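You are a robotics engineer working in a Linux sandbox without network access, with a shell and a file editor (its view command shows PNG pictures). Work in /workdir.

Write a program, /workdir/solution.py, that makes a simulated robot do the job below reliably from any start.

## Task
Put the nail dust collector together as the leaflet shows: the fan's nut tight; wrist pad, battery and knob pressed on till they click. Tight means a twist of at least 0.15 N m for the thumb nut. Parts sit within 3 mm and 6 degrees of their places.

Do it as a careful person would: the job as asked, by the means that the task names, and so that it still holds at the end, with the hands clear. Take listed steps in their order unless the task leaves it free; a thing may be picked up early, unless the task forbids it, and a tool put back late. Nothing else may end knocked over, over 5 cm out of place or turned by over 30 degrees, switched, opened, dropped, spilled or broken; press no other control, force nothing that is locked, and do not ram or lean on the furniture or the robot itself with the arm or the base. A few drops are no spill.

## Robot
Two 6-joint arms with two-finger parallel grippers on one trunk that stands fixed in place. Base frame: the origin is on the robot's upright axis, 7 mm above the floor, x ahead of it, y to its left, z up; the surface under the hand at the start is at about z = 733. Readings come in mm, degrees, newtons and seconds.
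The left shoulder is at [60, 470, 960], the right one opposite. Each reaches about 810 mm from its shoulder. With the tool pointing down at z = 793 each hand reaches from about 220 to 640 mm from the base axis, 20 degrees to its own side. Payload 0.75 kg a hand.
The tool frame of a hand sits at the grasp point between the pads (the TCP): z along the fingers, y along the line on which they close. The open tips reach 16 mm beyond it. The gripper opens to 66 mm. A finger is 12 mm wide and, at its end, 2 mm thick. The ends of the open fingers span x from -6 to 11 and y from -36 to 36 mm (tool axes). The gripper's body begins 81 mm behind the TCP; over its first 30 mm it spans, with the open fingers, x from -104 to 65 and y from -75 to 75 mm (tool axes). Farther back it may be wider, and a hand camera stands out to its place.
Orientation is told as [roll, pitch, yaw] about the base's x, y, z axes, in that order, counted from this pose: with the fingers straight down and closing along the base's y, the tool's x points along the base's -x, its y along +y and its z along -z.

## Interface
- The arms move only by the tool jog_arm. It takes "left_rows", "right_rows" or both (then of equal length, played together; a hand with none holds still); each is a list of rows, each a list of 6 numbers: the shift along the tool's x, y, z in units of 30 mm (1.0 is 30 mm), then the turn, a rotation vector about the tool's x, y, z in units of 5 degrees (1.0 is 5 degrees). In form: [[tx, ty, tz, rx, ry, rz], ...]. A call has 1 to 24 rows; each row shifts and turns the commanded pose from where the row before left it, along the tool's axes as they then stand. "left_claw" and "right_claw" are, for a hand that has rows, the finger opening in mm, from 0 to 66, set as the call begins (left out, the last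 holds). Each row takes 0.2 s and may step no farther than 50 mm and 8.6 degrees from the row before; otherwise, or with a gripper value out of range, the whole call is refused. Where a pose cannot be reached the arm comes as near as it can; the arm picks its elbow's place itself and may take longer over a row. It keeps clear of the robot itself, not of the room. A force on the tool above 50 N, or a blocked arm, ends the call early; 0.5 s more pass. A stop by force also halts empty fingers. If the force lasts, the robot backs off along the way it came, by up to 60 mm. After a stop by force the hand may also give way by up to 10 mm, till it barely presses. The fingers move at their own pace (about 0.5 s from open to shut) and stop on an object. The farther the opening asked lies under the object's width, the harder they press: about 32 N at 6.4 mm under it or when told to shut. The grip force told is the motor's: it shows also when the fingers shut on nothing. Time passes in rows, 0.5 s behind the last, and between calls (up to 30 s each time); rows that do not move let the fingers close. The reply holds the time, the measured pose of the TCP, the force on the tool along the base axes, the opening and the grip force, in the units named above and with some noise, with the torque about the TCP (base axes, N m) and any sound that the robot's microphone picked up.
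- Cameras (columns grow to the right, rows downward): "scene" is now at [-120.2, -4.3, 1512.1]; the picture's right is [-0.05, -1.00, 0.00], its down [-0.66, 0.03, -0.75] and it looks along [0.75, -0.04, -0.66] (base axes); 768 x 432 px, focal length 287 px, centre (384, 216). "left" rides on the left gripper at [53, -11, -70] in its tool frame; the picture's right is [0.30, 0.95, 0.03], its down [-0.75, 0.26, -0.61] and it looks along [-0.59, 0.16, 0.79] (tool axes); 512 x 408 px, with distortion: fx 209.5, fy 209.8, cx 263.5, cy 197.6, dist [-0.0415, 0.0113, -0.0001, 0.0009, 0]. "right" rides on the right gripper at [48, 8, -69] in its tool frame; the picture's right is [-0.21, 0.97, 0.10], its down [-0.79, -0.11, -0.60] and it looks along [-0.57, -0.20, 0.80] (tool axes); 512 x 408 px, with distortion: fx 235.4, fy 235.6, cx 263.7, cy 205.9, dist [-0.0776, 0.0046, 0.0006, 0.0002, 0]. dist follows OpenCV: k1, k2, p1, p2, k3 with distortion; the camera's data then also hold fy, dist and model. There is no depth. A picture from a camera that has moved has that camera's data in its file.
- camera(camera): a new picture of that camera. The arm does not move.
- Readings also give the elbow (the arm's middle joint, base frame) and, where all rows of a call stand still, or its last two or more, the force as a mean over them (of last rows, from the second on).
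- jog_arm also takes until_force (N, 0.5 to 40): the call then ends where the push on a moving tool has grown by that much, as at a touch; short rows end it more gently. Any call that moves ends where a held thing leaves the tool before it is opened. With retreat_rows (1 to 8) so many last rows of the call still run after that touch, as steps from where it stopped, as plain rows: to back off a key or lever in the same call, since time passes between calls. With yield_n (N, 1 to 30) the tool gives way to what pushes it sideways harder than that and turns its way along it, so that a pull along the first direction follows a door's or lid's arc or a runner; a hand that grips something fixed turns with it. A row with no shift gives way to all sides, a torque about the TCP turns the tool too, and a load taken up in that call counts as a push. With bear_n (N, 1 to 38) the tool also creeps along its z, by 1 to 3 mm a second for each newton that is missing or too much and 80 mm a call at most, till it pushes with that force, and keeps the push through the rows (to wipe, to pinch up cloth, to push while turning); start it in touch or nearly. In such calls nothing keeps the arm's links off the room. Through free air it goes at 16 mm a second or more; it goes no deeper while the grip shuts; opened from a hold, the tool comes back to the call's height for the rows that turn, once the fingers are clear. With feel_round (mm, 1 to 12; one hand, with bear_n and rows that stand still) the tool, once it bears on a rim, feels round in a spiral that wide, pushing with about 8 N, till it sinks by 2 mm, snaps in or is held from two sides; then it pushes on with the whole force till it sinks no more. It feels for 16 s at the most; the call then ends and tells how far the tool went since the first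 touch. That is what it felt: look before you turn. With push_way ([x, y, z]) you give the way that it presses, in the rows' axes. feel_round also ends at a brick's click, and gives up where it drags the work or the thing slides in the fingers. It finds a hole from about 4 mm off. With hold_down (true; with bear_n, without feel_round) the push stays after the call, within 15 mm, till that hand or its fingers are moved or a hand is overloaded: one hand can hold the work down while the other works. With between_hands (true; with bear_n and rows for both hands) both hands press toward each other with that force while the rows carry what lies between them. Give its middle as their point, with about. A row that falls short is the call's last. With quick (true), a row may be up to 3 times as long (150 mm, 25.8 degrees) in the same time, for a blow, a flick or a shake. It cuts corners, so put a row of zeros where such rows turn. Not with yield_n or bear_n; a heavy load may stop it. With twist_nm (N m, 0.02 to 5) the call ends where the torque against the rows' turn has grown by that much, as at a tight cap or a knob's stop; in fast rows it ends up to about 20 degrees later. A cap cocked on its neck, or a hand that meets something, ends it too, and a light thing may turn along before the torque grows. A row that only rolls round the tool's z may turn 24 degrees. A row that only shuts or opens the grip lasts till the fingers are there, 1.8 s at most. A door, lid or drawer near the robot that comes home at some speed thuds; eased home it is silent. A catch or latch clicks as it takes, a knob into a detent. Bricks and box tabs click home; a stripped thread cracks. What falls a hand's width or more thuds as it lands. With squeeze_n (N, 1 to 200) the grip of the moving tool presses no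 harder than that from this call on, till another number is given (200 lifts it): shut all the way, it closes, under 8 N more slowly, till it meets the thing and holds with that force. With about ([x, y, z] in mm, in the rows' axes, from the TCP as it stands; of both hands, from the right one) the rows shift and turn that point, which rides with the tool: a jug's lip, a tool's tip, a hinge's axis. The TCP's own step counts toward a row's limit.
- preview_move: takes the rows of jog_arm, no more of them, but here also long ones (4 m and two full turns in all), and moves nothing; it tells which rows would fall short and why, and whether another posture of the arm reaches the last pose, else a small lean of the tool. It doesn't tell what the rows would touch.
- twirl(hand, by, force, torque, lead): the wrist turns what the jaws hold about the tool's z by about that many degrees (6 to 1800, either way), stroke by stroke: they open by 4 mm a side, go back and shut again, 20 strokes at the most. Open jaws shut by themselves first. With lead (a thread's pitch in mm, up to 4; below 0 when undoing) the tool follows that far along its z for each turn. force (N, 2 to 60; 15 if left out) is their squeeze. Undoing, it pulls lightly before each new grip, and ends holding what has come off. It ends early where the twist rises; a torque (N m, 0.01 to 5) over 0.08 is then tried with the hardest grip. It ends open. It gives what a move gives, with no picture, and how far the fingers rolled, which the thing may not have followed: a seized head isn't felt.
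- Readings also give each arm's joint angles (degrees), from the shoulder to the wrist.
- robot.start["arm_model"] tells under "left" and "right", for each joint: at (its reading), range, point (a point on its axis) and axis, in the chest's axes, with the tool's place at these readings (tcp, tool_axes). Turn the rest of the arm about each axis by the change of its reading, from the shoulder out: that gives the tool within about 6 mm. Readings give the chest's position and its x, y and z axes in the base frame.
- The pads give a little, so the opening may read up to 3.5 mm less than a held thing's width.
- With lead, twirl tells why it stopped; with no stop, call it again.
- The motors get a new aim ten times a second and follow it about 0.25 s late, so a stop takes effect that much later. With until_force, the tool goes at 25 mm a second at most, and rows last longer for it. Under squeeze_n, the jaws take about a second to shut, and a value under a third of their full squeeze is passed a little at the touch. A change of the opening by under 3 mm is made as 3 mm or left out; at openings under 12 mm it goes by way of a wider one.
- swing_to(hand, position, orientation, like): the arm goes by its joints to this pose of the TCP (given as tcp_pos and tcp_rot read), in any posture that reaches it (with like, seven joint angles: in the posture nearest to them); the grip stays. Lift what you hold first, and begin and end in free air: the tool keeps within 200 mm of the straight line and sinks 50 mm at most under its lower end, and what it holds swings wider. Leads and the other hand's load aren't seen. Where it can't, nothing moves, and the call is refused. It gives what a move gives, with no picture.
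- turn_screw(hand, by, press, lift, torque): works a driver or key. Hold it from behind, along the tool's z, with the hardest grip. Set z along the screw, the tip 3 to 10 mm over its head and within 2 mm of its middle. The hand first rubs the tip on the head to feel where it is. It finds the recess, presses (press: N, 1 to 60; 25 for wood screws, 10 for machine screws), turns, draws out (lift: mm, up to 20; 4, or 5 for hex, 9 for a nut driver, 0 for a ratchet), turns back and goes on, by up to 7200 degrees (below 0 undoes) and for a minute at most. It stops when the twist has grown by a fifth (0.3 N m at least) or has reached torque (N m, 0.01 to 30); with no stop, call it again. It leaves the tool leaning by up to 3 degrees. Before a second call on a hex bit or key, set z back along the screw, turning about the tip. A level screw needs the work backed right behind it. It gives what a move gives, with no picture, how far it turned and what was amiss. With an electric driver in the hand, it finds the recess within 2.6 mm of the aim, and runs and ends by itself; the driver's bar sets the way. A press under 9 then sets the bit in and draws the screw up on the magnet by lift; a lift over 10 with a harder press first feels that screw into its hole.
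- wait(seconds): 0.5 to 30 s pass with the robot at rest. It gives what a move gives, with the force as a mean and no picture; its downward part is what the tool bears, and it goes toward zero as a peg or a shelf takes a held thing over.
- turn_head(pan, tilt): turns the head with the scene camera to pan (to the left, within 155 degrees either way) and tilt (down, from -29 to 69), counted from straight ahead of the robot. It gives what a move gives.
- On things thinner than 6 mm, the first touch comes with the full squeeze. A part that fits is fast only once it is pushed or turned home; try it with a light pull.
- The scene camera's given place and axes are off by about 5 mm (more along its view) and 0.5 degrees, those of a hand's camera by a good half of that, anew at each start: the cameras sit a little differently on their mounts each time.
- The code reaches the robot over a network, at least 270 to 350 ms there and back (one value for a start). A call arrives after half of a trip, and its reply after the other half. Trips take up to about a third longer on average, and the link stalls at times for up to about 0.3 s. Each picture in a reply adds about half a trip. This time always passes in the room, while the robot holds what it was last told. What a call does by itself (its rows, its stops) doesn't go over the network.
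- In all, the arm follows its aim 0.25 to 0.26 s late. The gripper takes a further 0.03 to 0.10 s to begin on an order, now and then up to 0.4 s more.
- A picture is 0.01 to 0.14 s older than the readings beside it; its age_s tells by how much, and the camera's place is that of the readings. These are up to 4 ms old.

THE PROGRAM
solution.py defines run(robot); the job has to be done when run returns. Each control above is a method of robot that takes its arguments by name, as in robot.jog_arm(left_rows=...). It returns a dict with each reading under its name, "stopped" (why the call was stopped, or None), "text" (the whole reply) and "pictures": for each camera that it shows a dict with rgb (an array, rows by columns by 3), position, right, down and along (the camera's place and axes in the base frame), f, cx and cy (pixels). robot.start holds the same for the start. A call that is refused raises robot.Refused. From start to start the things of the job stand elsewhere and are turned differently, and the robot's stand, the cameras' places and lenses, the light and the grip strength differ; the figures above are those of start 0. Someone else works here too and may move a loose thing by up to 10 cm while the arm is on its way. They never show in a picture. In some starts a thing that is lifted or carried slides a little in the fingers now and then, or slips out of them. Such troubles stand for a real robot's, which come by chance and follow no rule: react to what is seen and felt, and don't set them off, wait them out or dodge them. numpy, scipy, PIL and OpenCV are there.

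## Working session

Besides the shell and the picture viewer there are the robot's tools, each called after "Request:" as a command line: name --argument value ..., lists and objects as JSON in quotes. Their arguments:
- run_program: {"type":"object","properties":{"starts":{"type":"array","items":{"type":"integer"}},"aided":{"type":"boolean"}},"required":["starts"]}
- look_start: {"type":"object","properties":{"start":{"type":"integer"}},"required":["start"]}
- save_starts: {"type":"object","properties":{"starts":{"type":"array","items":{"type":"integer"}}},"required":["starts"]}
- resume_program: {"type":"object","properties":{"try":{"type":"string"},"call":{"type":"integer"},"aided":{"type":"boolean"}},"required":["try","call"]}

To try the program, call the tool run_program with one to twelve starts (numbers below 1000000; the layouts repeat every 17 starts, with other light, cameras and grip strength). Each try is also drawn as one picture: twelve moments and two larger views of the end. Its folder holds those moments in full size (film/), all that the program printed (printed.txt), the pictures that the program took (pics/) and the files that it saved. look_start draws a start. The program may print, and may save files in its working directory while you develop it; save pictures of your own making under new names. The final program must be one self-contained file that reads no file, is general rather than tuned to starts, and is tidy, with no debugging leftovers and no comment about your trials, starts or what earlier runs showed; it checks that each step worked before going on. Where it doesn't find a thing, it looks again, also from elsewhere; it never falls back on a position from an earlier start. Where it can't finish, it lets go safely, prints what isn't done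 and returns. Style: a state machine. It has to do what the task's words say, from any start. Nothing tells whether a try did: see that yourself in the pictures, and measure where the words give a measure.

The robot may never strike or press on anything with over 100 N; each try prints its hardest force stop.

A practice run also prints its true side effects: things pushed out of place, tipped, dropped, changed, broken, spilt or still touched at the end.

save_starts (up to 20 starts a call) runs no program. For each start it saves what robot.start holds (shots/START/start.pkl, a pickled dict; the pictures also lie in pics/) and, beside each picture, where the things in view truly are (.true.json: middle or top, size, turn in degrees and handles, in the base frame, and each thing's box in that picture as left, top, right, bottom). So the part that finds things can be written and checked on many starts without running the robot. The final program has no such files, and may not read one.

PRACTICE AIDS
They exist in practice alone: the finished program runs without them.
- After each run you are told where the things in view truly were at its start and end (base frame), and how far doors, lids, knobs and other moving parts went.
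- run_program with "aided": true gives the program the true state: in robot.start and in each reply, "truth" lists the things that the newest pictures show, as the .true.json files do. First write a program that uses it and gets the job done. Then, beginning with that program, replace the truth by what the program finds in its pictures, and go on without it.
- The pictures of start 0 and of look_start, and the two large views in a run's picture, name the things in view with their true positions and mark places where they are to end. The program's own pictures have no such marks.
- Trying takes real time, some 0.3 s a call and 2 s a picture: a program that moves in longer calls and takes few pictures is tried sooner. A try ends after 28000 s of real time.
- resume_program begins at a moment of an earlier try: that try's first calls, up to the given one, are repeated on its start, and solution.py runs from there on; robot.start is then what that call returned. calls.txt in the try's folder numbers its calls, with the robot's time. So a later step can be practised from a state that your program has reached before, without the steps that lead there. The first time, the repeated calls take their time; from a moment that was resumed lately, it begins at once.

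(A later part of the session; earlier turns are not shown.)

```bash
cd /workdir; cat src/g_bench.py
```

```text
# ---------------------------------------------------------------- the bench

def hand_cloud(opening):
    """Points on the fingers, and round the gripper's body, its camera and the wrist with some room to spare."""
    sections = np.array(FINGER)[::-1]
    finger = [(np.interp(z, sections[:, 0], sections[:, i]), np.interp(z, sections[:, 0], sections[:, j]) + opening / 2, z)
              for z in (TIP, 4, -8, -20, -32, -48, -64) for i in (1, 2) for j in (3, 4)]
    return np.vstack([finger, np.multiply(finger, (1, -1, 1)), lattice((-110, -80, -118), (70, 80, -75), 45),
                      lattice((35, -35, -55), (72, 35, -55), 40), lattice((-45, -45, -240), (45, 45, -160), 90)])


def shutting_cloud(width, play):
    """Points on the hand when it is open round that width, and on the way that its fingertips take as they shut."""
    opening = min(66.0, width + play)
    way = lattice((PAD_MIDDLE - PAD_HALF, width / 2 + 2, TIP), (PAD_MIDDLE + PAD_HALF, opening / 2, TIP), 6)
    return np.vstack([hand_cloud(opening), way, way * (1, -1, 1)])


def hand_shape(opening):
    """Boxes round the fingers, the gripper's body, its camera and the wrist."""
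    finger = hand_cloud(opening)[:28].reshape(7, 4, 3)
    pieces = [np.vstack(finger[i:i + 2]) * (1, side, 1) for i in range(6) for side in (-1, 1)]
    return Shape(*[Box(piece.min(0), piece.max(0)) for piece in pieces], Box((-104, -75, -118), (65, 75, -70)),
                 Box((35, -35, -80), (72, 35, -55)), Box((-45, -45, -240), (45, 45, -118)))


def lying(name, rest):
    """The stance of a part that may lie on the table or on a board."""
    return [(shift(z=0.0 if name == 'base' else BOARD / 2) @ rest.pose, rest.period)]


def opened(mask, size):
    """The mask without what is narrower than so many cells."""
    return cv2.morphologyEx(mask.astype(np.uint8), cv2.MORPH_OPEN, np.ones((size, size))) > 0


class Bench:
    """Where the things are, and where the table is free."""
    LOW, HIGH, PITCH = np.array([200.0, -700.0]), np.array([840.0, 700.0]), 4.0

    def __init__(self):
        self.shapes, self.poses = dict(SHAPES), {}
        self.fitted = []  # the base and what is on it
        self.checked = ['base']  # those of them that are known to sit right
        self.overview = None  # the newest picture of the scene camera

    def move(self, name, pose):
        """Notes a new pose; the base and what is fitted to it move as one."""
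        change = pose @ np.linalg.inv(self.poses.setdefault(name, pose))
        for other in self.fitted if name in self.fitted else [name]:
            self.poses[other] = change @ self.poses[other]

    def look_of(self, name):
        """The shape by which a thing is known; for the base, that is the firm parts of the collector."""
        if name != 'base' or len(self.fitted) < 2:
            return SHAPES[name]
        pieces, covers = [], []
        for piece in self.fitted:
            firm = piece in self.checked and (piece in ('base', 'duct') or PARTS[piece].hold == 'click')
            (pieces if firm else covers).append((SHAPES[piece], inverse(self.poses['base']) @ self.poses[piece]))
        return Assembly(pieces, covers)

    def loose(self):
        return [name for name in PARTS if name in self.poses and name not in self.fitted]

    def others(self, *names):
        return [(self.shapes[name], pose) for name, pose in self.poses.items() if name not in names]

    def clearance(self, frames, cloud, *ignored):
        """For each frame, how far the cloud placed there stays from the table and from the things."""
        points = cloud @ frames[:, :3, :3].swapaxes(1, 2) + frames[:, None, :3, 3]
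        least = np.minimum(5 * (points[..., 2].min(1) + HEIGHT_DOUBT), 40)
        for shape, pose in self.others(*ignored):
            corners = place(pose, shape.cloud())
            near = ((points > corners.min(0) - 40) & (points < corners.max(0) + 40)).all(2)
            np.minimum.at(least, np.nonzero(near)[0], shape.distance(place(inverse(pose), points[near])))
        return least

    def depth(self, frame, cloud, *ignored):
        """How far the cloud can sink before it meets something."""
        depths = np.arange(0, 400, 2.0)
        return depths[np.argmax(self.clearance(np.array([shift(z=-depth) @ frame for depth in depths]), cloud, *ignored) < 3)]

    def bears(self, name, pose):
        """Whether the part could rest like that: about as low as on a bare table, or else against something."""
        points, tallest = place(pose, SHAPES[name].cloud()), max(place(rest.pose, SHAPES[name].cloud())[:, 2].max() for rest in PARTS[name].rests)
        return points[:, 2].max() < tallest + 35 or any(
            shape.distance(place(inverse(at), points)).min() < 20 for shape, at in self.others(name, 'wall', *BOARDS))

    def surface(self, name):
        """Raises a thing that seems to lie in the table or in a board."""
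        floor = BOARD * any(self.sample(self.footprint(board), SHAPES[name].middle(self.poses[name])) for board in BOARDS)
        self.move(name, shift(z=max(floor - 1 - place(self.poses[name], SHAPES[name].cloud())[:, 2].min(), 0)) @ self.poses[name])

    def candidates(self, name, screens):
        """Poses at which the overview seems to show the thing, best first, leaving out what the screens explain."""
        shape, eye, found = self.look_of(name), self.overview.eye, []
        blobs = self.specks if name in ('nut', 'knob') else self.things
        for rest, y in itertools.product(PARTS[name].rests, (-430, 0, 430)):
            for score, pose in search(self.overview, shape, lying(name, rest), (520, y), (290, 225), 12):
                inner = (place(pose, shape.cloud()) + shape.middle(pose)) / 2
                ground = inner - (inner - eye) * ((inner[:, 2] - BOARD) / (inner[:, 2] - eye[2]))[:, None]
                taken = [screen.hides(place(inverse(at), ground), place(inverse(at), eye)) for screen, at in screens]
                if np.mean(np.any(taken, 0)) < 0.5 and self.sample(self.beyond, pose[:3, 3]) < 190:
                    match = fit(shape, pose, [self.overview], (8, 8, 0.1, 0.1, 0.1, 6), (3, 2, 2))
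                    outlying = max(pose[0, 3] - self.poses['leaflet'][0, 3] + 80, 0) / 250 + self.sample(self.beyond, pose[:3, 3]) / 600
                    found.append((score + 0.3 * (match.share + self.sample(blobs, ground).mean()) - outlying, match.pose))
        return [pose for _, pose in sorted(found, key=lambda item: -item[0])]

    def changes(self, earlier, tools):
        """Points on the table or the collector where the overview differs from an earlier one, but for the parked hands."""
        new, old = (picture.plan_view(self.LOW, self.HIGH, self.PITCH, 10)[0] for picture in (self.overview, earlier))
        changed = opened(length(new - old - np.median(new - old, (0, 1))) > 0.3, 3) & (self.beyond < 190)
        for tool in tools:
            changed &= ~self.cells_under(self.shadow(place(tool, hand_cloud(66))), 8)
        points = []
        for cell in cv2.connectedComponentsWithStats(cv2.dilate(changed.astype(np.uint8), np.ones((5, 5))))[3][1:]:
            ground = np.r_[self.LOW + self.PITCH * cell[::-1], 10]
            ray = np.linspace(ground + (self.overview.eye - ground) / 6, ground, 20)
            gaps = [SHAPES[name].distance(place(inverse(self.poses[name]), ray)) for name in self.fitted]
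            points.append(ray[np.argmax(np.min([ray[:, 2], *gaps], 0) < 11)])
        return points

    def survey(self):
        """Seeks everything in the overview."""
        self.poses = {name: self.poses[name] for name in self.fitted}
        self.poses.update({name: self.find_board(name) for name in BOARDS}, trunk=np.eye(4), leaflet=self.find_leaflet())
        self.map_surfaces()
        if self.fitted:
            self.follow_collector()
        for name in ('base', 'yellow filter', 'teal filter', 'duct', 'pad', 'battery', 'nut', 'grille', 'rotor', 'knob'):
            found = [] if name in self.poses else self.candidates(name, self.others())
            if found:
                self.poses[name] = found[0]
        self.map_clutter()
        self.map_wall()
        keep(self.overview.pose, {name: pose for name, pose in self.poses.items() if name in SHAPES})  #DEV

    def collector_matches(self):
        """Matches for the collector in the overview; the first is that at its known place."""
        return [fit(self.look_of('base'), pose, [self.overview], (8, 8, 0.1, 0.1, 0.1, 3), (4, 3, 2, 2))
                for pose in [self.poses['base']] + self.candidates('base', self.others(*self.fitted))[:3]]

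    def follow_collector(self):
        """Moves the collector if the overview shows it clearly better somewhere else."""
        matches = self.collector_matches()
        best = max(matches, key=lambda match: match.share)
        note('follow', [round(m.share, 2) for m in matches], between(self.poses['base'], best.pose))  #DEV
        if best.share > max(0.55, matches[0].share + 0.08) and length(between(self.poses['base'], best.pose)) > 15:
            self.move('base', best.pose)

    def find_board(self, name):
        shape = SHAPES[name]
        guesses = [pose for _, pose in search(self.overview, shape, [(turn(z=-120), 60)], (470, 310 * BOARDS[name]), (140, 200), 4)]
        return max((fit(shape, pose, [self.overview], (30, 30, 0.1, 0.1, 0.1, 8), (4, 3, 2, 2)) for pose in guesses),
                   key=lambda match: match.share * match.count).pose

    def find_leaflet(self):
        shape = SHAPES['leaflet']
        guesses = [pose for y in (-200, 0, 200) for _, pose in search(self.overview, shape, [(turn(z=-125), 70)], (760, y), (170, 110), 2)]
        return max((fit(shape, pose, [self.overview], (30, 30, 3, 0.3, 0.3, 8)) for pose in guesses),
                   key=lambda match: match.share * match.count).pose

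    def map_surfaces(self):
        """Maps how far each cell lies beyond the area that the boards and the leaflet span, and where things cover it."""
        cells = np.argwhere(np.any([self.footprint(name) for name in (*BOARDS, 'leaflet')], 0))[:, ::-1]
        hull = cv2.convexHull(np.vstack([cells, cells * (1, 0)]).astype(np.int32))
        colours, shown = self.overview.plan_view(self.LOW, self.HIGH, self.PITCH, 0)
        self.beyond = cv2.distanceTransform(cv2.fillConvexPoly(np.ones(shown.shape, np.uint8), hull, 0), cv2.DIST_L2, 5) * self.PITCH
        colours = cv2.GaussianBlur(colours, (0, 0), 0.7)
        brightness, hue = colours.mean(2), colours - colours.mean(2, keepdims=True)
        warmth, inside = hue[..., 0] - hue[..., 2], (self.beyond < 40) & (self.footprint('leaflet', True) == 0)
        wood_hue = np.median(hue[inside & (warmth > np.percentile(warmth[inside], 65))], 0)
        slate_hue = np.median(hue[inside & (warmth < np.percentile(warmth[inside], 30))], 0)
        off_wood, off_slate = (length(hue - other) / length(wood_hue - slate_hue) for other in (wood_hue, slate_hue))
        wood = off_wood < np.where(colours[..., 0] > log_colour(235), 0.6, 0.35)  # where red is overexposed, wood looks paler
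        slate = (off_slate < 0.25) & (cv2.morphologyEx(brightness, cv2.MORPH_GRADIENT, np.ones((3, 3))) < 0.1)
        slate &= brightness < np.median(brightness[inside & slate]) + 0.3
        self.things = opened(~(wood | slate) | ~shown, 3)
        self.specks = self.things & ~opened(self.things, 11)
        self.bulky = opened(~wood, 9)

    def map_clutter(self):
        """Puts boxes round whatever else stands at the far side of the table."""
        unknown = opened(self.bulky & ~np.any([self.footprint(name, True) for name in self.poses], 0), 5)
        unknown[:int((self.poses['leaflet'][0, 3] - 70 - self.LOW[0]) / self.PITCH)], unknown[-1] = False, True
        corners = [self.LOW + self.PITCH * np.array([unknown[:, column:column + 14].any(1).argmax(), column])
                   for column in range(0, unknown.shape[1], 14)]
        self.shapes['clutter'] = Shape(*[Box((x + 6, y, 0), (x + 200, y + 14 * self.PITCH, 75)) for x, y in corners])
        self.poses['clutter'] = np.eye(4)

    def map_wall(self):
        """Puts boxes where the table ends at the wall on the right."""
        edges = self.LOW[1] + self.PITCH * (self.bulky & (self.beyond > 100))[:, :self.bulky.shape[1] // 2].sum(1)
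        near, far = np.median(edges[25:65]) - 15, np.median(edges[65:105]) - 15
        self.shapes['wall'] = Shape(Box((260, near - 60, 0), (460, near, 500)), Box((460, far - 60, 0), (900, far, 500)))
        self.poses['wall'] = np.eye(4)

    def sample(self, layer, points):
        cells = np.clip(np.rint((points[..., :2] - self.LOW) / self.PITCH), 0, np.array(layer.shape) - 1).astype(int)
        return layer[cells[..., 0], cells[..., 1]]

    def shadow(self, points):
        """Where on the table the scene camera sees the points."""
        eye = self.overview.eye
        return eye + (points - eye) * (eye[2] / (eye[2] - points[:, 2:]))

    def footprint(self, name, shadow=False):
        """The cells that the thing covers; with shadow, also those that it hides from the scene camera."""
        points = place(self.poses[name], SHAPES[name].cloud())
        return self.cells_under(np.vstack([points, self.shadow(points)]), 6) if shadow else self.cells_under(points, 2)

    def cells_under(self, points, rim):
        hull = cv2.convexHull(np.rint((points[:, :2] - self.LOW) / self.PITCH).astype(np.int32)[:, ::-1].copy())
        cells = np.zeros(((self.HIGH - self.LOW) / self.PITCH).astype(int), np.uint8)
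        return cv2.polylines(cv2.fillConvexPoly(cells, hull, 1), [hull], True, 1, rim) > 0

    def room(self, height, *lifted):
        """For each cell, how far the table (or, at their height, the boards) is free round it once those things are lifted."""
        free = ~self.things
        for name in sorted(self.poses.keys() & {'leaflet', *PARTS}, key=lambda name: name not in lifted):
            free[self.footprint(name, name in lifted)] = name in lifted
        for name in BOARDS:
            for fixture in SHAPES[name].solids[1:]:
                free &= ~self.cells_under(place(self.poses[name], fixture.cloud()), 2)
        free &= (np.any([self.footprint(name) for name in BOARDS], 0) == (height > 0)) & (self.beyond < 85)
        return cv2.distanceTransform(np.pad(free, 1).astype(np.uint8), cv2.DIST_L2, 5)[1:-1, 1:-1] * self.PITCH
```

```bash
cd /workdir; cat src/c_parts.py src/b_outline.py
```

```text
# ---------------------------------------------------------------- the parts

# Sections of the finger on the tool's +y side: z, least and most x, least and most y beyond the pad.
FINGER = ((16.2, -1.7, 7.9, 0, 2.9), (-20, -15, 15, 3, 19), (-32, -19.5, 18, 4.5, 25), (-64, -22, 19, 5, 36))
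PAD_MIDDLE, PAD_HALF, TIP = 3.0, 4.8, 16.2
PINCH = shift(PAD_MIDDLE, 0, TIP - 5)

# Places on the base, whose x runs toward the console and whose y toward the battery.
FAN = (-38.5, 11.5)
WELL = (65.5, 34.6)
PIN = (65.5, -34.7)
BOARD = 5.5  # thickness of the two boards on the table
HEIGHT_DOUBT = 2.5  # how deep a thing may seem to lie in the table or a board


def base_shape():
    shape = Shape(Box((-103, -77.5, 0), (103, 77.5, 16.8)), Box((30.2, -71.8, 0), (99.7, 71.8, 39.9)),
                  Drum(3, 17, 53.5, *FAN), Drum(2.5, 40, 49.5, *PIN))
    shape.rounded_box((FAN[0] - 51.8, FAN[1] - 51.8, 17.1), (FAN[0] + 51.8, FAN[1] + 51.8, 22.5), 0.1, (22, 22, 2), DARK)
    shape.rectangle((*WELL, 40.4), (20.5, 12.8), (12, 8), DARK)
    shape.circle((*FAN, 21.8), 19.8, 30, LIGHT)
    shape.circle((*FAN, 53.5), 2.9, 8)
    shape.rod((*FAN, 25), (*FAN, 51), 5, ANY, 3.8)
    shape.circle((*PIN, 49.5), 2.8, 8)
    shape.rod((*PIN, 40.4), (*PIN, 49.5), 3, ANY, 2.8)
    shape.rounded_box((29.7, -72.4, 13.3), (100.2, 72.4, 40.4), 3.8, (14, 28, 3), underside=False)
    shape.rounded_box((-104, -78.2, -2), (104, 78.2, 17.1), 3.6, (30, 24, 2), BLUE, underside=False)
    return shape


def rotor_shape():
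    shape = Shape(Drum(16.3, 0, 19.2), envelopes=(Drum(44.7, 1, 10),))
    shape.circle((0, 0, 19.2), 16.2, 32)
    shape.circle((0, 0, 19.2), 4, 24, DARK)
    shape.rod((0, 0, 11), (0, 0, 19), 3, ANY, 16.2)
    shape.colour = CHARCOAL
    blade = ((17, 3, 1.2), (32, 4, 1.2), (44.7, 12.3, 1.2), (44.7, 45.9, 10.2), (32, 43.4, 10.4), (17, 45, 10.8))
    for yaw in np.arange(7) * 360 / 7:
        corners = [place(turn(z=yaw + angle), (radius, 0, z)) for radius, angle, z in blade]
        for start, end, count in zip(corners, corners[1:], (2, 3, 5, 3, 2)):
            shape.line(start, end, count)
    return shape


def duct_shape():
    shape = Shape(Box((-60.6, -72.1, 0), (-53, 72.1, 77.2)), Box((53, -72.1, 0), (60.6, 72.1, 77.2)),
                  Box((-60.6, 64.5, 0), (60.6, 72.1, 77.2)), Box((-60.6, -72.1, 0), (60.6, -41.5, 77.2)),
                  envelopes=(Box((-54, -42, 40), (54, 65, 43.5)),))
    shape.rectangle((0, 0, 77.2), (60.6, 72.1), (26, 30))
    shape.rectangle((0, 0, 0.6), (60.6, 72.1), (14, 16))
    for x, y in itertools.product((-60.6, 60.6), (-72.1, 72.1)):
        shape.line((x, y, 0), (x, y, 77.2), 10)
    shape.rectangle((0, -57.4, 77.2), (30.6, 4.9), (18, 5), DARK)
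    shape.rectangle((0, FAN[1], 77.2), (52.5, 52.5), (22, 22), DARK)
    shape.fine = True
    for bar, gap, side in itertools.product(np.arange(-3, 4) * 14.44, np.array([-1.5, -0.5, 0.5, 1.5]) * 14.44, (-1, 1)):
        shape.add([(bar + 1.3 * side, FAN[1] + gap, 44)], (0, side, 0), LIGHT)
        shape.add([(gap, FAN[1] + bar + 1.3 * side, 44)], (-side, 0, 0), LIGHT)
    shape.aliases = [shift(*14.44 * way) for way in ring(4)]
    return shape


def filter_shape(tint):
    bars = [Box((-52, y - half, 0), (52, y + half, 15.5)) for y, half in ((-50, 2), (0, 3.7), (50, 2))]
    shape = Shape(Box((-52, -52, 0), (52, 52, 5.8)), *bars, *[Box((x - 2, -52, 0), (x + 2, 52, 15.5)) for x in (-50, 50)])
    shape.rounded_box((-52, -52, 0.5), (52, 52, 15.5), 0.1, (22, 22, 2), tint)
    for y in (-25.85, 25.85):
        shape.rectangle((0, y, 5.8), (-48, 22.15), (16, 7), tint)
    shape.fine = True
    for y in (-25.85, 25.85):
        shape.rectangle((0, y, 15.5), (48, 22.15), (20, 9))
    return shape


def grille_shape():
    shape = Shape(Box((-52.2, -52.2, 0), (52.2, 52.2, 4.6)), Box((-17, -2.9, 0), (17, 2.9, 15.4)))
    shape.rectangle((0, 0, 4.6), (52.2, 52.2), (30, 30))
    shape.fine = True
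    for x, y in itertools.product((np.arange(12) - 5.5) * 7.7, (-27, 27)):
        shape.rectangle((x, y, 4.6), (1.9, 18.1), (1, 8 if abs(x) > 40 else 2), DARK)
    shape.aliases = [shift(7.7 * slots) for slots in (-2, -1, 1, 2)]
    shape.rectangle((0, 0, 15.4), (17, 2.9), (8, 2))
    return shape


def wheel_shape(height, tint, colour, bore):
    """A cylinder with chamfered ends and a bore from below. An end has a crease where the wall shows, else a contour."""
    shape = Shape(Drum(13.3, 1, height - 1), Drum(12.3, 0, height))
    shape.colour = colour
    shape.circle((0, 0, height), 12.3, 28, ANY, 0, np.tile(-UP - 0.3 * ring(28), 2))
    shape.add(ring(28) * 12.3, np.cross(ring(28), UP), ANY, 0, np.tile(UP - 0.3 * ring(28), 2))
    shape.add(ring(16) * bore, np.cross(ring(16), UP), DARK)
    shape.circle((0, 0, height - 1.5), 11.9, 36, tint, 1.5, np.tile(UP, 2))
    shape.circle((0, 0, 1.5), 11.9, 36, tint, 1.5, np.tile(-UP, 2))
    shape.rod((0, 0, 1), (0, 0, height - 1), 4, tint, 13.4)
    return shape


def pad_shape():
    shape = Shape(Box((-55.6, -11.3, 13.1), (55.6, 11.3, 29.9)), Box((-28.7, -3.7, 0.4), (28.7, 3.7, 14)),
                  envelopes=(Box((-57.7, -13.4, 11), (57.7, 13.4, 32)),))
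    shape.colour = ROSE
    shape.rounded_box((-57.7, -13.4, 11), (57.7, 13.4, 32), 7, (22, 7, 4), PINK)
    shape.fine = True
    shape.rounded_box((-28.7, -3.7, 0.4), (28.7, 3.7, 13), 0.1, (12, 2, 3))
    return shape


def board_shape(peg, *blocks):
    """A board with a peg, and blocks for holding parts."""
    shape = Shape(Box((-139, -146, -20), (139, 146, BOARD - HEIGHT_DOUBT)), Drum(2.8, 0, 14.5, *peg), *blocks)
    shape.rectangle((0, 0, BOARD), (137.5, 144.7), (28, 28), BLUE)
    shape.fine = True
    shape.circle((*peg, 14.5), 2.8, 6)
    for block in blocks:
        shape.rounded_box(block.low, block.high, 0.1, (16, 5, 2))
    return shape


def nut_shape():
    shape = wheel_shape(12.5, YELLOW, BRASS, 3.9)
    shape.circle((0, 0, 12.5), 3.9, 16, DARK)
    return shape


def battery_shape():
    shape = Shape(Box((-18.2, -10.6, 0.8), (18.2, 10.6, 67.3)), envelopes=(Box((-19, -11.4, 0), (19, 11.4, 68.1)),))
    shape.colour = COBALT
    shape.rounded_box((-19, -11.4, 0), (19, 11.4, 68.1), 2.8, (7, 4, 11), BLUE)
    shape.fine = True  # seen aslant, its sides mirror the table and lose their colour
    shape.rounded_box((-19, -11.4, 0), (19, 11.4, 68.1), 2.8, (13, 8, 19))
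    return shape


def leaflet_point(across, up):
    """The point of the leaflet's face at these shares of its width and height."""
    return np.array([420 * across - 210, 150 * up - 92, 265 * up])


def leaflet_shape():
    shape = Shape(envelopes=tuple(Box(leaflet_point(0, up) - (12, 16, 0), (222, 100, 265 * up + 45)) for up in np.arange(7) / 7))
    corners = [leaflet_point(*corner) for corner in ((0, 0), (1, 0), (1, 1), (0, 1))]
    for i in range(4):
        shape.line(corners[i], corners[(i + 1) % 4], (30, 16)[i % 2], LIGHT)
    return shape


# A way for a part to lie on a level surface: its pose over the middle of its footprint, and the
# turn about the vertical after which it looks the same again, and the cost of putting it down that way.
Rest = namedtuple('Rest', 'pose period cost', defaults=(0.0,))
# The tool's pose in the part's frame, the part's width there, and the cost of choosing this grasp.
Grasp = namedtuple('Grasp', 'pose width cost')
# seat: the pose in the host's frame; turns: the yaws that it may have there; entry: how far above the
# seat it meets its guide; hold: how it is fastened; foot: the half sides of the rectangle that goes into a close
# guide, below zero for one that goes over it.
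Part = namedtuple('Part', 'shape rests grasps host seat turns entry hold foot', defaults=(None, None))


def grasps(point, bite, width, yaws, tilts=range(-50, 51, 10), cost=0.0, tilt_cost=1.0):
    """Grasps from above with the fingertips `bite` beyond the point, tilted about the closing line."""
    found = []
    for yaw, tilt in itertools.product(yaws, tilts):
        sag = PAD_HALF * abs(math.sin(math.radians(tilt))) - bite * (1 - math.cos(math.radians(tilt)))
        pose = shift(*point) @ shift(z=max(sag, 0)) @ turn(z=yaw) @ turn(y=180 + tilt) @ shift(-PAD_MIDDLE, 0, bite - TIP)
        found.append(Grasp(pose, width, cost + tilt_cost * (tilt / 30) ** 2))
    return found


def regrasps(frame, found):
    """Grasps of a part that lies another way up, as the frame tells."""
    return [grasp._replace(pose=inverse(frame) @ grasp.pose) for grasp in found]


def upright(period):
    return [Rest(np.eye(4), period)]


def filter_part(tint, height):
    by_frame = [grasp for x, y in itertools.product((-50, 50), (-22, 22)) for grasp in grasps((x, y, 11.8), 3.7, 4, CROSSWISE, cost=2)]
    return Part(filter_shape(tint), upright(180), grasps((0, 0, 11.8), 3.7, 7.4, HALVES) + by_frame, 'duct', shift(0, FAN[1], height),
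                HALVES, 77.2 - height, 'friction', (52, 52))


def wheel_part(shape, height, bite, has_back, *seating):
    """The nut or the knob. Grasps from which the camera looks along its axis cost more, as its tilt does not show then."""
    top = shape.cloud()[:, 2].max()
    side, back = shift(-top / 2, 0, 13.3) @ turn(y=90), shift(z=top) @ turn(y=180)
    rests, rim = [Rest(np.eye(4), 0), Rest(side, 360, 3)], ((0, 0, height), bite, 26.7, ROUND)
    choices = grasps(*rim, range(-60, 1, 10)) + grasps(*rim, range(15, 61, 15), 2)
    for roll, (width, yaws) in itertools.product(range(0, 360, 20), ((top, CROSSWISE), (26.7, HALVES))):
        choices += regrasps(side @ turn(z=roll), grasps((0, 0, 13.3), 5, width, yaws, (0,), 1))
    if has_back:
        rests.append(Rest(back, 0, 3))
        choices += regrasps(back, grasps(*rim, (-55, -40, 40, 55), tilt_cost=0))
    return Part(shape, rests, choices, *seating)


def pad_part():
    side, other_side = shift(0, 16, 13.4) @ turn(x=90), shift(0, -16, 13.4) @ turn(x=-90)
    back, tilts = shift(z=32) @ turn(x=180), range(-40, 41, 20)
    choices = grasps((0, 0, 22), 6, 26.6, HALVES)
    for x in (-43, 43):
        choices += grasps((x, 0, 22), 6, 26.6, HALVES, tilts, 2) + regrasps(back, grasps((x, 0, 10.5), 6, 26.6, HALVES, tilts))
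        choices += regrasps(side, grasps((x, -5.5, 13.4), 6, 21, HALVES, tilts))
        choices += regrasps(other_side, grasps((x, 5.5, 13.4), 6, 21, HALVES, tilts))
    return Part(pad_shape(), [Rest(np.eye(4), 180, 4), Rest(side, 360), Rest(back, 180)], choices, 'duct', shift(0, -57.4, 66.2),
                HALVES, 11, 'click', (29, 4.3))


def battery_part():
    rests = [Rest(shift(0, -34, 11.4) @ turn(x=-90), 180), Rest(np.eye(4), 180, 1), Rest(shift(-34, 0, 19) @ turn(y=90), 180, 2)]
    choices = (grasps((0, 0, 50), 7, 38.4, CROSSWISE, range(-120, 121, 10), tilt_cost=0.1) + grasps((0, 0, 55), 10, 23.2, HALVES)
               + regrasps(shift(z=68) @ turn(y=180), grasps((0, 0, 50), 7, 38.4, CROSSWISE, (-110, -90, -70, 70, 90, 110), tilt_cost=0))
               + grasps((0, 0, 18), 5, 23.2, HALVES, (-110, -90, -70, 70, 90, 110), tilt_cost=0))
    return Part(battery_shape(), rests, choices, 'base', shift(*WELL, 17.1), HALVES, 23.3, 'click', (19, 11.4))


ROUND, HALVES, CROSSWISE = range(0, 360, 15), (0, 180), (90, 270)
PARTS = {
    'base': Part(base_shape(), upright(360), grasps((*FAN, 36), 8, 7.6, ROUND), None, None, (), 0),
    'rotor': Part(rotor_shape(), upright(360 / 7), grasps((0, 0, 15.7), 3.5, 32.6, ROUND), 'base', shift(*FAN, 21.8),
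                  ROUND, 31.7),
    'nut': wheel_part(nut_shape(), 7.5, 5, False, 'base', shift(*FAN, 41.3), ROUND, 12.2, 'screw'),
    'duct': Part(duct_shape(), upright(360),
                 [grasp for point, width, yaws in (((56.5, -5, 65), 8, CROSSWISE), ((-56.5, -5, 65), 8, CROSSWISE),
                                                   ((0, 68.1, 65), 8, HALVES), ((0, -56.5, 65), 31, HALVES))
                  for grasp in grasps(point, 12, width, yaws)],
                 'base', shift(FAN[0], 0, 17.1), (0,), 5.4, foot=(-56, -66)),
    'teal filter': filter_part(TEAL, 43.2),
    'yellow filter': filter_part(YELLOW, 58.8),
    'grille': Part(grille_shape(), upright(180), grasps((0, 0, 11), 4.2, 5.8, HALVES) + grasps((0, 0, 11), 4.2, 34, CROSSWISE, cost=2),
                   'duct', shift(0, FAN[1], 74.8), HALVES, 2.4, foot=(52, 52)),
    'pad': pad_part(),
    'battery': battery_part(),
    'knob': wheel_part(wheel_shape(17.4, DARK, CHARCOAL, 3.1), 11, 6, True, 'base', shift(*PIN, 40.4), ROUND, 9.1, 'click'),
}
BOARDS = {'left board': 1, 'right board': -1}
SHAPES = {'trunk': Shape(Box((100, -700, 0), (178, 700, 140))), 'leaflet': leaflet_shape(),
          'left board': board_shape((71.3, -23.4)),
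          'right board': board_shape((78.9, 38), Box((22.8, 92.7, BOARD), (109, 115.7, 18.5))),
          **{name: part.shape for name, part in PARTS.items()}}


# ---------------------------------------------------------------- edge models

# How the inner side of an edge differs from the outer one, as weights on log(red, green, blue).
ANY, DARK, LIGHT, TEAL, YELLOW, PINK, BLUE = range(7)
TINTS = np.array([[0, 0, 0], [-.2, -.2, -.2], [.2, .2, .2], [-1, .9, .1], [.58, .58, -.92],
                  [1.1, -1.8, .7], [-.3, -.7, 1]], np.float32)
# Ranges of a surface's log(red / green), log(green / blue) and half its log brightness against the picture's.
UNKNOWN_COLOUR, CHARCOAL = Box((-9, -9, -9), (9, 9, 9)), Box((-0.13, -0.11, -9), (0.13, 0.09, -0.02))
BRASS, ROSE, COBALT = Box((-9, 0.42, -9), (9, 9, 9)), Box((0.25, -9, -9), (9, 0.05, 9)), Box((-9, -9, -9), (-0.08, -0.11, 9))


class Shape:
    """Sampled edges of a thing, and solids that fill it. Edges run anticlockwise round their inner side."""

    def __init__(self, *solids, envelopes=()):
        self.opaque, self.solids = solids, solids + envelopes
        self.points = np.vstack([np.zeros((0, 3))] + [solid.cloud() for solid in self.solids])
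        self.samples = np.zeros((0, 15))
        self.fine = False  # edges added while this is set show only from near by
        self.play = 0.4  # how far an edge may be from where the model has it
        self.colour = UNKNOWN_COLOUR
        self.aliases = []  # moves after which most of the edges fit again

    def add(self, points, tangents, tint=ANY, radius=0.0, quadrant=np.zeros(6)):
        """With a radius, the edge is the contour of a cylinder round the points, within that quadrant."""
        rows = np.full((len(points), 15), float(self.fine))
        rows[:, :3], rows[:, 3:6], rows[:, 6], rows[:, 7], rows[:, 8:14] = points, tangents, tint, radius, quadrant
        self.samples = np.vstack([self.samples, rows])

    def line(self, start, end, count, *look):
        start, end = np.array(start, float), np.array(end, float)
        shares = (np.arange(count) + 0.75) / (count + 0.5)
        self.add(start + shares[:, None] * (end - start), unit(end - start), *look)

    def rectangle(self, centre, half, counts, tint=ANY):
        corners = np.array([[-1, -1, 0], [1, -1, 0], [1, 1, 0], [-1, 1, 0]]) * [*half, 0] + centre
        for i in range(4):
            self.line(corners[i], corners[(i + 1) % 4], counts[i % 2], tint)

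    def circle(self, centre, radius, count, *look):
        self.add(ring(count) * radius + centre, np.cross([0, 0, 1], ring(count)), *look)

    def rod(self, start, end, count, *look):
        self.line(start, end, count, *look)
        self.line(end, start, count, *look)

    def rounded_box(self, low, high, radius, counts, tint=ANY, underside=True):
        ends = {-1: np.array(low, float) + radius, 1: np.array(high, float) - radius}
        for i, side_j, side_k in itertools.product(range(3), (-1, 1), (-1, 1)):
            j, k = (i + 1) % 3, (i + 2) % 3
            quadrant = np.r_[side_j * np.eye(3)[j], side_k * np.eye(3)[k]]
            if underside or min(quadrant[2], quadrant[5]) >= 0:
                start, end = ends[-1].copy(), ends[1].copy()
                start[[j, k]] = end[[j, k]] = ends[side_j][j], ends[side_k][k]
                self.rod(start, end, counts[i], tint, radius, quadrant)

    def hides(self, points, eye):
        return np.any([solid.hides(points, eye) for solid in self.solids], 0)

    def distance(self, points):
        return np.min([solid.distance(points) for solid in self.solids], 0)

    def cloud(self):
        return self.points

    def middle(self, pose):
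        cloud = self.cloud()
        return place(pose, (cloud.min(0) + cloud.max(0)) / 2)

    def seen_from(self, pose, eye, screens=()):
        """Points, tangents and tints of the edges that show from the eye when the shape is at the pose.

        screens: pairs of a shape and its pose that may hide them."""
        eye = place(inverse(pose), eye)
        points, tangents, tints, radii, first, second, fine = np.split(self.samples, [3, 6, 7, 8, 11, 14], 1)
        toward = eye - points
        toward -= tangents * (toward * tangents).sum(1, keepdims=True)
        sine = np.minimum(radii / (length(toward)[:, None] + 1e-9), 1)
        outward = unit(toward) * sine + np.cross(tangents, unit(toward)) * np.sqrt(1 - sine ** 2)
        points = points + outward * radii
        shown = ((outward * first).sum(1) >= 0) & ((outward * second).sum(1) >= 0) & (sine[:, 0] < 0.8)
        shown &= (fine[:, 0] == 0) | (length(eye) < 550)
        for solid in self.opaque:
            shown &= ~solid.hides(points + 0.45 * outward * radii, eye)
        for screen, at in screens:
            onto = inverse(at) @ pose
            shown[shown] = ~screen.hides(place(onto, points[shown]), place(onto, eye))
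        return place(pose, points[shown]), tangents[shown] @ pose[:3, :3].T, tints[shown, 0].astype(int)


class Assembly(Shape):
    """The edges of several pieces that hide each other, and that covers hide; each is a pair of a shape and its pose."""

    def __init__(self, pieces, covers):
        super().__init__()
        self.pieces, self.covers = pieces, covers
        self.points = np.vstack([place(at, shape.cloud()) for shape, at in pieces + covers])
        self.play = 1.0 if len(pieces) > 1 else self.play

    def seen_from(self, pose, eye, screens=()):
        placed = [(shape, pose @ at) for shape, at in self.pieces + self.covers]
        found = [shape.seen_from(at, eye, [*screens, *placed[:i], *placed[i + 1:]])
                 for i, (shape, at) in enumerate(placed[:len(self.pieces)])]
        return [np.concatenate(column) for column in zip(*found)]
```

```bash
cd /workdir; sed -n 260,470p src/i_job.py
```

```text
                raise Setback('the collector is not where it was')
            self.pictures = self.pictures[-1:]
            bench.move('base', levelled(match.pose))
        match = fit(SHAPES[host], bench.poses[host], self.pictures, (1, 1, 0.2, 0.05, 0.05, 0.5), (3, 2, 2), self.screens(host))
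        note('  host', host, match.share, match.count, between(bench.poses[host], match.pose))  #DEV
        if match.share > 0.5:
            bench.move(host, match.pose)
        bench.move('base', levelled(bench.poses['base']))

    def gripping(self):
        return bool(self.held) and max(1.2, self.held.width - 6) < self.arm.opening < 1.15 * self.held.width + 3

    def check_grip(self):
        if not self.gripping():
            raise Setback('it is not in the fingers')

    def measure_hold(self):
        """Finds how the part sits in the fingers: as it did, unless it fits clearly better another way.

        It is then masked in the picture."""
        self.check_grip()
        pose, pinch, screens = self.arm.tool @ inverse(self.held.pose), self.arm.tool @ PINCH, self.screens(self.name)
        best = fit(self.part.shape, pose, self.pictures[-1:], HELD, (6, 4, 3, 2, 2), screens, pinch)
        to_beat = best.share + 0.03 + 5 / max(best.count, 20)
        how = 'kept'; first = best.share  #DEV
        for lean, swing in sorted(itertools.product((0, -6, 6, -12, 12), (0, -6, 6, -15, 15, -28, 28)), key=length):
            guesses = [shift(*np.cross(UP, pinch[:3, 1]) * slide) @ pinch @ turn(lean, swing) @ inverse(pinch) @ pose for slide in (0, -4, 4)]
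            match = max((fit(self.part.shape, guess, self.pictures[-1:], SLIPPED, (20, 14, 11, 8, 6, 4, 3, 2, 2), screens, pinch)
                         for guess in guesses), key=merit)
            score = match.share - np.abs(between(pinch, match.pose @ inverse(pose) @ pinch)[3:5]) @ (0.008, 0.003)
            if score > to_beat:
                best, to_beat = match, score
                how = lean, swing  #DEV
            if best.share > 0.68:
                break
        best = unaliased(self.part.shape, best, self.pictures[-1], SLIPPED, screens, pinch)
        note('hold', how, first, best.share, best.count, between(self.held.pose, inverse(best.pose) @ self.arm.tool), 'w', self.arm.opening); keep(self.pictures[-1].pose, {self.name: best.pose})  #DEV
        self.held = self.held._replace(pose=inverse(best.pose) @ self.arm.tool)
        self.bench.move(self.name, best.pose)
        for solid in self.part.shape.solids:
            self.pictures[-1].cover(place(best.pose, solid.cloud()))

    def best_stop(self, stops):
        return self.planner.best_stop(self.arm, self.name, stops, self.held)

    def seat_tool(self):
        """The tool's pose that puts the held part on its seat."""
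        stop = self.best_stop(self.planner.seat_stops(self.name))
        if not stop:
            raise Setback('it cannot be seated as it is held')
        return stop.pose @ self.held.pose

    def off_seat(self):
        """The six-vector from the nearest seat to the part."""
        pose = self.arm.tool @ inverse(self.held.pose) if self.held else self.bench.poses[self.name]
        return min((between(seat, pose) for seat in self.planner.seats(self.name)), key=length)

    def in_guide(self):
        """Whether the part is on its seat, or lacks only its fastening."""
        off, part = self.off_seat(), self.part
        return length(off[:2]) < 3 and length(off[3:5]) < 8 and abs(off[5]) < 8 and -5 < off[2] < (part.entry if part.hold else 2.5)

    def lean_in(self):
        """Sets one corner of the part into its guide and slides that corner home, so that the rest can follow."""
        arm, entry, foot = self.arm, self.part.entry, np.array([*self.part.foot, 0])
        seat, depth, options = self.seat_tool() @ inverse(self.held.pose), min(entry, 5), []
        for side in np.array([*itertools.product((-1, 1), (-1, 1), (0,))]):
            corner, home = side * np.abs(foot), seat[:3, :3] @ (side * np.sign(foot))
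            slope = np.clip(np.degrees((depth / 3 + 1.1) / corner[:2]), -10, 10)
            pose = shift(*-2.5 * home) @ seat @ shift(*corner[:2], entry - depth) @ turn(-slope[1], slope[0]) @ shift(*-corner)
            options.append((pose, corner, home))
        pose, corner, home = max(options, key=lambda option: leeway(arm.solve(option[0] @ self.held.pose)))
        arm.descend(pose @ self.held.pose, place(pose, corner), (1, 2, 1, 0.5), depth + 6, 0)
        note('  leant', corner, between(pose, arm.tool @ inverse(self.held.pose)), arm.force)  #DEV
        point = place(arm.tool @ inverse(self.held.pose), corner)
        arm.creep((place(seat, corner) + 2 * home - point) * (1, 1, 0) - 1.5 * UP, point)

    def feel_in(self):
        """Lowers the part straight into its guide, and feels round for that if it meets the rim."""
        arm, entry = self.arm, self.part.entry
        goal = shift(z=entry) @ self.seat_tool()
        arm.descend(goal, (goal @ inverse(self.held.pose))[:3, 3], (0.6, 2, 1, 1 if len(self.part.turns) < 3 else 10), 5, 4)
        note('  down', self.off_seat(), arm.force, true_rel(self.name))  #DEV
        if self.off_seat()[2] > entry - 2.5:
            arm.feel_round()
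            if self.off_seat()[2] < entry - 2.5:
                dragged = (arm.tool - goal) @ inverse(self.held.pose)
                self.bench.move('base', shift(*dragged[:2, 3]) @ self.bench.poses['base'])

    def sink(self, height):
        """Lowers the part along its guide to that height over the seat, or as far as it goes without force."""
        for _ in range(8):
            before = self.off_seat()[2]
            self.arm.glide([self.arm.solve(shift(z=max(before - 7, height - 2)) @ self.seat_tool())], 3)
            note('  sink', self.off_seat(), self.arm.force, true_rel(self.name))  #DEV
            if not height + 1.5 < self.off_seat()[2] < before - 3:
                break
        self.look()
        self.measure_hold()

    def on_rim(self):
        """Whether some of the held part's underside has not got into its guide."""
        off = self.off_seat()
        return off[2] + np.radians(np.abs(off[[4, 3]])) @ np.abs(self.part.foot or (0, 0)) > max(self.part.entry - 1.5, 3.5)

    # ---- states

    def survey(self):
        for arm in self.arms:
            arm.swing(arm.home)
        self.robot.turn_head(pan=0, tilt=48)
        self.look_over_table()
        self.bench.survey()
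        return self.calibrate

    def calibrate(self):
        for arm in sorted(self.arms, key=lambda arm: length((SHOULDERS[arm.side] - self.middle('base'))[:2])):
            self.use(arm)
            for distance, roll, tilt, cant, opening in CALIBRATION_VIEWS:
                views = self.planner.viewpoints(arm, self.middle('base'), distance, 0, 0, (roll, roll - 20, roll + 20), tilt, cant)
                if not views:
                    continue
                self.travel(views[0][1], opening)
                shot = arm.shot()
                self.calibration.add_fingers(arm.side, shot, arm.opening)
                self.pictures = [self.calibration.picture(arm.side, arm.joints, shot, arm.opening)]
                match = self.recognise('base', self.middle('base'), (20, 20, 20, 4, 4, 8))
                if match and match.share > 0.55:
                    match = fit(SHAPES['base'], match.pose, self.pictures, (20, 20, 20, 4, 4, 8), (3, 2), pivot=match.pose)
                    self.calibration.add_base(arm.side, arm.joints, self.pictures[0], match)
                    self.bench.move('base', self.calibration.bases[-1])
        note('calibrated', self.calibration.table, self.calibration.scale * 208, true('base'))  #DEV
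        if min(self.calibration.views(side) for side in SHOULDERS) < 3:
            raise Setback('it was not seen often enough')
        self.bench.fitted.append('base')
        return self.calibrate_overview

    def calibrate_overview(self):
        """Finds by how much the scene camera sees the collector off the place where a hand has just found it."""
        self.park()
        self.look_over_table()
        known, match = self.bench.poses['base'], max(self.bench.collector_matches(), key=lambda match: match.share)
        error = self.scene_error + (match.pose - known)[:2, 3]
        note('scene', match.share, error, between(known, match.pose)[5])  #DEV
        if match.share > 0.55 and length(error) < 45 and abs(between(known, match.pose)[5]) < 4:
            self.scene_errors.append(error)
            self.scene_error = np.median(self.scene_errors, 0)
        return self.choose

    def choose(self):
        """Looks over the table and decides what to do next."""
        self.park()
        self.rounds[len(self.to_do)] += 1
        if not self.to_do or self.rounds[len(self.to_do)] > 14:
            return self.report
        self.look_over_table()
        self.bench.survey()
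        self.stops = None
        if not self.bench.fitted:
            return self.calibrate
        if 'nut' in self.to_do and self.planner.base_too_far():
            return self.make_room
        if self.rounds[len(self.to_do)] % 5 == 0 and 'duct' in self.bench.checked:
            self.to_do.insert(0, 'duct')  # it only stands on the base, and may have been shifted
        self.name = self.to_do[0]
        return self.check if self.name in self.bench.fitted else self.find

    def make_room(self):
        """Chooses where the base has to go for the nut to be in reach, and what has to give way to it first."""
        self.name, self.stops = 'base', self.planner.base_stops()
        if not self.stops:
            raise Setback('there is no free place within reach')
        goal = self.stops[0].pose
        note('base goal', between(np.eye(4), goal), self.stops[0].cost, self.planner.in_the_way(goal))  #DEV
        if self.planner.in_the_way(goal):
            self.name = self.planner.in_the_way(goal)[0]
            self.stops = [stop for stop in self.planner.free_stops(self.name) if length((stop.pose - goal)[:3, 3]) > 190]
        else:
            self.stops = [stop for stop in self.stops if not self.planner.in_the_way(stop.pose)]
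        return self.find

    def find(self):
        """Seeks the part with a hand camera, and measures it from two sides."""
        name, size = self.name, length(np.ptp(self.part.shape.cloud(), 0)[:2]) / 2
        for pose, arm, pictures in self.sightings(size):
            self.bench.move(name, pose)
            self.pictures = pictures if arm is self.arm else []
            if self.face(self.middle(name), 55 + size, -45, 25, keeping=1) and self.track(name, LYING, False):
                self.bench.surface(name)
                self.last_seen[name], self.before = self.bench.poses[name], self.bench.overview
                self.track_neighbours()
                return self.prepare if name == 'base' or not self.in_guide() else self.check
        raise Setback('not found')

    def prepare(self):
        """Chooses the arm and the grasp, and whether the part has to change grasps on the way."""
        name, planner, straight = self.name, self.planner, self.stops is None
        self.stops = planner.seat_stops(name) if straight else self.stops
        self.plan = planner.best_pick(name, self.stops, self.picks)
        if straight and self.plan.cost > RELAY_COST + 2:
            self.stops += planner.relay_stops(name)
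            note('relay', self.plan.cost, Counter(stop.kind for stop in self.stops))  #DEV
            self.plan = planner.best_pick(name, self.stops, self.picks)
        if not np.isfinite(self.plan.cost):
            self.stops += planner.makeshift_stops(name) if straight else []
            self.plan = planner.best_pick(name, self.stops, self.picks, spare=1.5)
        if not np.isfinite(self.plan.cost):
            return self.shove
        note('plan', self.plan.cost, self.plan.arm.side, 'tilt', float(arccos(-(self.bench.poses[name] @ self.plan.grasp.pose)[2, 2])), 'skew', self.plan.skew, 'at', self.plan.grasp.pose[:3, 3])  #DEV
        return self.pick
```

```bash
cd /workdir/dev; cat dv.py | head -150; cat ed.py; cat s.sh; cat mk.py
```

```text
from sol import *
from tl import *
np.set_printoptions(precision=2,suppress=True,linewidth=170)
def given(c):
    U,_,V=np.linalg.svd(np.c_[c['right'],c['down'],c['along']]); T=shift(*c['position']); T[:3,:3]=U@V; return T
def draw(pic,items,z=2,screens=(),g=.65,reach=2):
    im=cv2.resize(gam(np.clip(pic.rgb,0,255),g),None,fx=z,fy=z,interpolation=cv2.INTER_CUBIC)
    cs,_=cv2.findContours(cv2.resize(pic.covered,None,fx=z,fy=z,interpolation=0),cv2.RETR_LIST,1); cv2.drawContours(im,cs,-1,(0,120,255),1)
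    for sh,T in items:
        P,_,off,cl=pic.edges(sh,T,reach,screens)
        for a,o,c in zip(pic.pixels(P),off,cl): cv2.circle(im,tuple((((a+.5)*z-.5)*16).astype(int)),20,(0,230,0) if c>.1 and abs(o)<.8 else (255,0,0),-1,cv2.LINE_AA,4)
    return im
def crop(im,pic,P,z,w):
    u=(pic.pixels(np.array(P,float))*z).astype(int); im=cv2.copyMakeBorder(im,w,w,w,w,0); u=np.clip(u,0,np.array(im.shape[1::-1])-2*w)
    return im[u[1]:u[1]+2*w,u[0]:u[0]+2*w]
def geofit(build,g,free,views,reaches=(5,4,3,3,2,2,2),sig=2.,pose_sig=(.4,.4,.4,.5,.5,3)):
    """views: list of [picture,pose,screens]; fits geometry g and a small pose change per view"""
    g=dict(g); g0=dict(g); n=len(free); P0=[v[1] for v in views]
    for reach in reaches:
        sh=build(**g); ds=[build(**{**g,k:g[k]+.01}) for k in free]; N=n+6*len(views); H=np.zeros((N,N)); b=np.zeros(N); st=[]
        for i,(pic,T,scr) in enumerate(views):
            P,S,off,cl=pic.edges(sh,T,reach,scr); I=list(range(n))+list(range(n+6*i,n+6*i+6))
            W=1/np.square(pose_sig); H[I[n:],I[n:]]+=W; b[I[n:]]-=W*between(P0[i],T)
            if len(P)<5: continue
            cols=[]
            for d in ds:
                Q=d.seen_from(T,pic.eye)[0]; D=Q[None]-P[:,None]; j=length(D).argmin(1); D=D[np.arange(len(P)),j]; D[length(D)>.1]=0; cols.append((D*S).sum(1)/.01)
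            J=np.c_[np.array(cols).T,S@T[:3,:3],np.radians(np.cross(P-T[:3,3],S))@T[:3,:3]]; w=cl/(1+(off/(.35*reach))**2)**2
            H[np.ix_(I,I)]+=J.T@(J*w[:,None]); b[I]+=J.T@(w*off); st.append(np.mean((abs(off)<.8)&(cl>.1)))
        for j,k in enumerate(free): H[j,j]+=1/sig**2; b[j]-=(g[k]-g0[k])/sig**2
        x=np.linalg.solve(H,b)
        for j,k in enumerate(free): g[k]+=x[j]
        for i,v in enumerate(views): v[1]=v[1]@nudge(x[n+6*i:n+6*i+6])
    print(np.array(st),', '.join(f'{k}={v:.1f}' for k,v in g.items())); return g
import io,zlib,sol
class Dummy:
    class Refused(Exception): pass
def states(n,s): return pickle.load(open(f'/workdir/runs/{n:03d}_start{s}/states.pkl','rb'))
def job_at(n,s,call,state=None):
    S=states(n,s); key=[k for k in S if k[0]<=call and state in(None,k[1])][-1]
    class U(pickle.Unpickler):
        def persistent_load(s,i): return Dummy() if i=='robot' else None if i=='rgb' else getattr(sol,i)
    return U(io.BytesIO(zlib.decompress(S[key]))).load()[0]
def picture_at(L,i,job):
    side=L[i][1]['camera']; S=L[i][2]['pictures'][side]
    if side=='scene': return Picture(S,job.calibration.to_work(shot_pose(S)))
    o=[x[2] for x in L[:i] if 'left_tcp_pos' in x[2]][-1]
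    return job.calibration.picture(side,backward(side,read_pose(o[side+'_tcp_pos'],o[side+'_tcp_rot'])),S,o[side+'_grip_width'])
KEY={'base':'base','rotor':'rotor','duct':'duct','teal':'teal filter','yellow':'yellow filter','grille':'grille','nut':'nut','pad':'pad','battery':'battery','knob':'knob'}
def truths(L,i):
    out={}
    for x in L[:i+1]:
        for t in x[2].get('truth',[]):
            out.update({KEY[k]:t for k in KEY if k in t['name'].split() and 'board' not in t['name'] and 'towel' not in t['name'] and 'shirt' not in t['name']})
    return out
def at(n,s,i,st=None):
    L=load(n,s); J=job_at(n,s,i,st); J.bench.shapes.update(SHAPES); b=J.bench
    for x in b.shapes.values(): x.play=.4
    if not hasattr(b,'checked'): b.checked=list(b.fitted); J.scene_errors=[]
    if L[i][1]['camera']!='scene': J.arm=[a for a in J.arms if a.side==L[i][1]['camera']][0]
    o=[x[2] for x in L[:i] if 'left_tcp_pos' in x[2]][-1]; J.arm.read(o); J.pictures=[picture_at(L,i,J)]
    if st=='check': b.fitted+=[J.name]*(J.name not in b.fitted); b.checked=[x for x in b.checked if x!=J.name]
    return J
def draw2(pic,sh,T,scr=(),z=3):
    im=cv2.resize(gam(np.clip(pic.rgb,0,255),.8),None,fx=z,fy=z,interpolation=cv2.INTER_CUBIC)
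    P,S,off,cl=pic.edges(sh,T,2,scr); U=pic.pixels(P)
    for a,s,o,c in zip(U,S,off,cl): cv2.circle(im,tuple((((a+.5)*z-.5)*16).astype(int)),30,(0,0,255) if c<=.1 else (0,230,0) if abs(o)<max(.8,sh.play*length(s)) else (255,0,0),-1,cv2.LINE_AA,4)
    lo=np.maximum(U.min(0)-15,0)*z; hi=(U.max(0)+15)*z; w=(hi-lo).max(); im=cv2.copyMakeBorder(im,0,2000,0,2000,0)
    return im[int(lo[1]):int(lo[1]+w),int(lo[0]):int(lo[0]+w)]
import re
def sub(f,a,b,n=1):
    p='/workdir/src/'+f; s=open(p).read(); assert s.count(a)==n,(f,a[:60],s.count(a)); open(p,'w').write(s.replace(a,b))
def redef(f,new):
    """replaces the def/class of the same name and indent"""
    p='/workdir/src/'+f; s=open(p).read(); new=new.strip('\n'); ind,kind,name=re.match(r'( *)(def|class) (\w+)',new).groups()
    m=re.findall(rf'^{ind}{kind} {name}\b.*\n(?:(?:\n)*{ind} +.*\n)*',s,re.M); assert len(m)==1,(name,len(m)); open(p,'w').write(s.replace(m[0],new+'\n'))
def drop(f,name,ind=''):
    p='/workdir/src/'+f; s=open(p).read(); m=re.findall(rf'^{ind}(?:def|class) {name}\b.*\n(?:(?:\n)*{ind} +.*\n)*\n*',s,re.M); assert len(m)==1,(name,len(m)); open(p,'w').write(s.replace(m[0],''))
_redef=redef
def redef(f,new):
    """several defs: those that do not exist yet go in beside their neighbour"""
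    s=open('/workdir/src/'+f).read(); new=new.strip('\n'); ind=re.match(' *',new).group()
    names=re.findall(rf'^{ind}(?:def|class) (\w+)',new,re.M)
    old=[m for n in names for m in re.findall(rf'^{ind}(?:def|class) {n}\b.*\n(?:(?:\n)*{ind} +.*\n)*',s,re.M)]; assert old,names
    for m in old[1:]: s=re.sub(r'\n\n?'*0+r'\n+'+re.escape(m),'\n',s,1)
    assert s.count(old[0])==1,names; open('/workdir/src/'+f,'w').write(s.replace(old[0],new+'\n'))
#!/bin/bash
W=${W:-170} ./n.sh "$@" | grep -vE "^[0-9]+ (moved [01]|settled|follow|miss|\{|roll|== (prepare|pick|lift|choose|insert))"
"""mk.py run start call... : pictures with marks"""
from dv import *
import sys
def marked(L,i,z=2):
    while L[i][0]!='camera': i-=1
    S=L[i][2]['pictures'][L[i][1]['camera']]; M=L[i][2].get('marks',[]); poses={}
    for cam,p in M: poses.update(p)
    return draw(Picture(S,M[-1][0] if M else np.eye(4)),[(SHAPES[k],T) for k,T in poses.items()],z)
if __name__=='__main__':
    L=load(int(sys.argv[1]),sys.argv[2]); I=[int(x) for x in sys.argv[3:]]
    sheet([marked(L,i) for i in I],2 if len(I) in(2,4) else min(3,len(I)),'a.png',I,(512,408) if len(I)>4 or len(I)==3 else (640,510))
```

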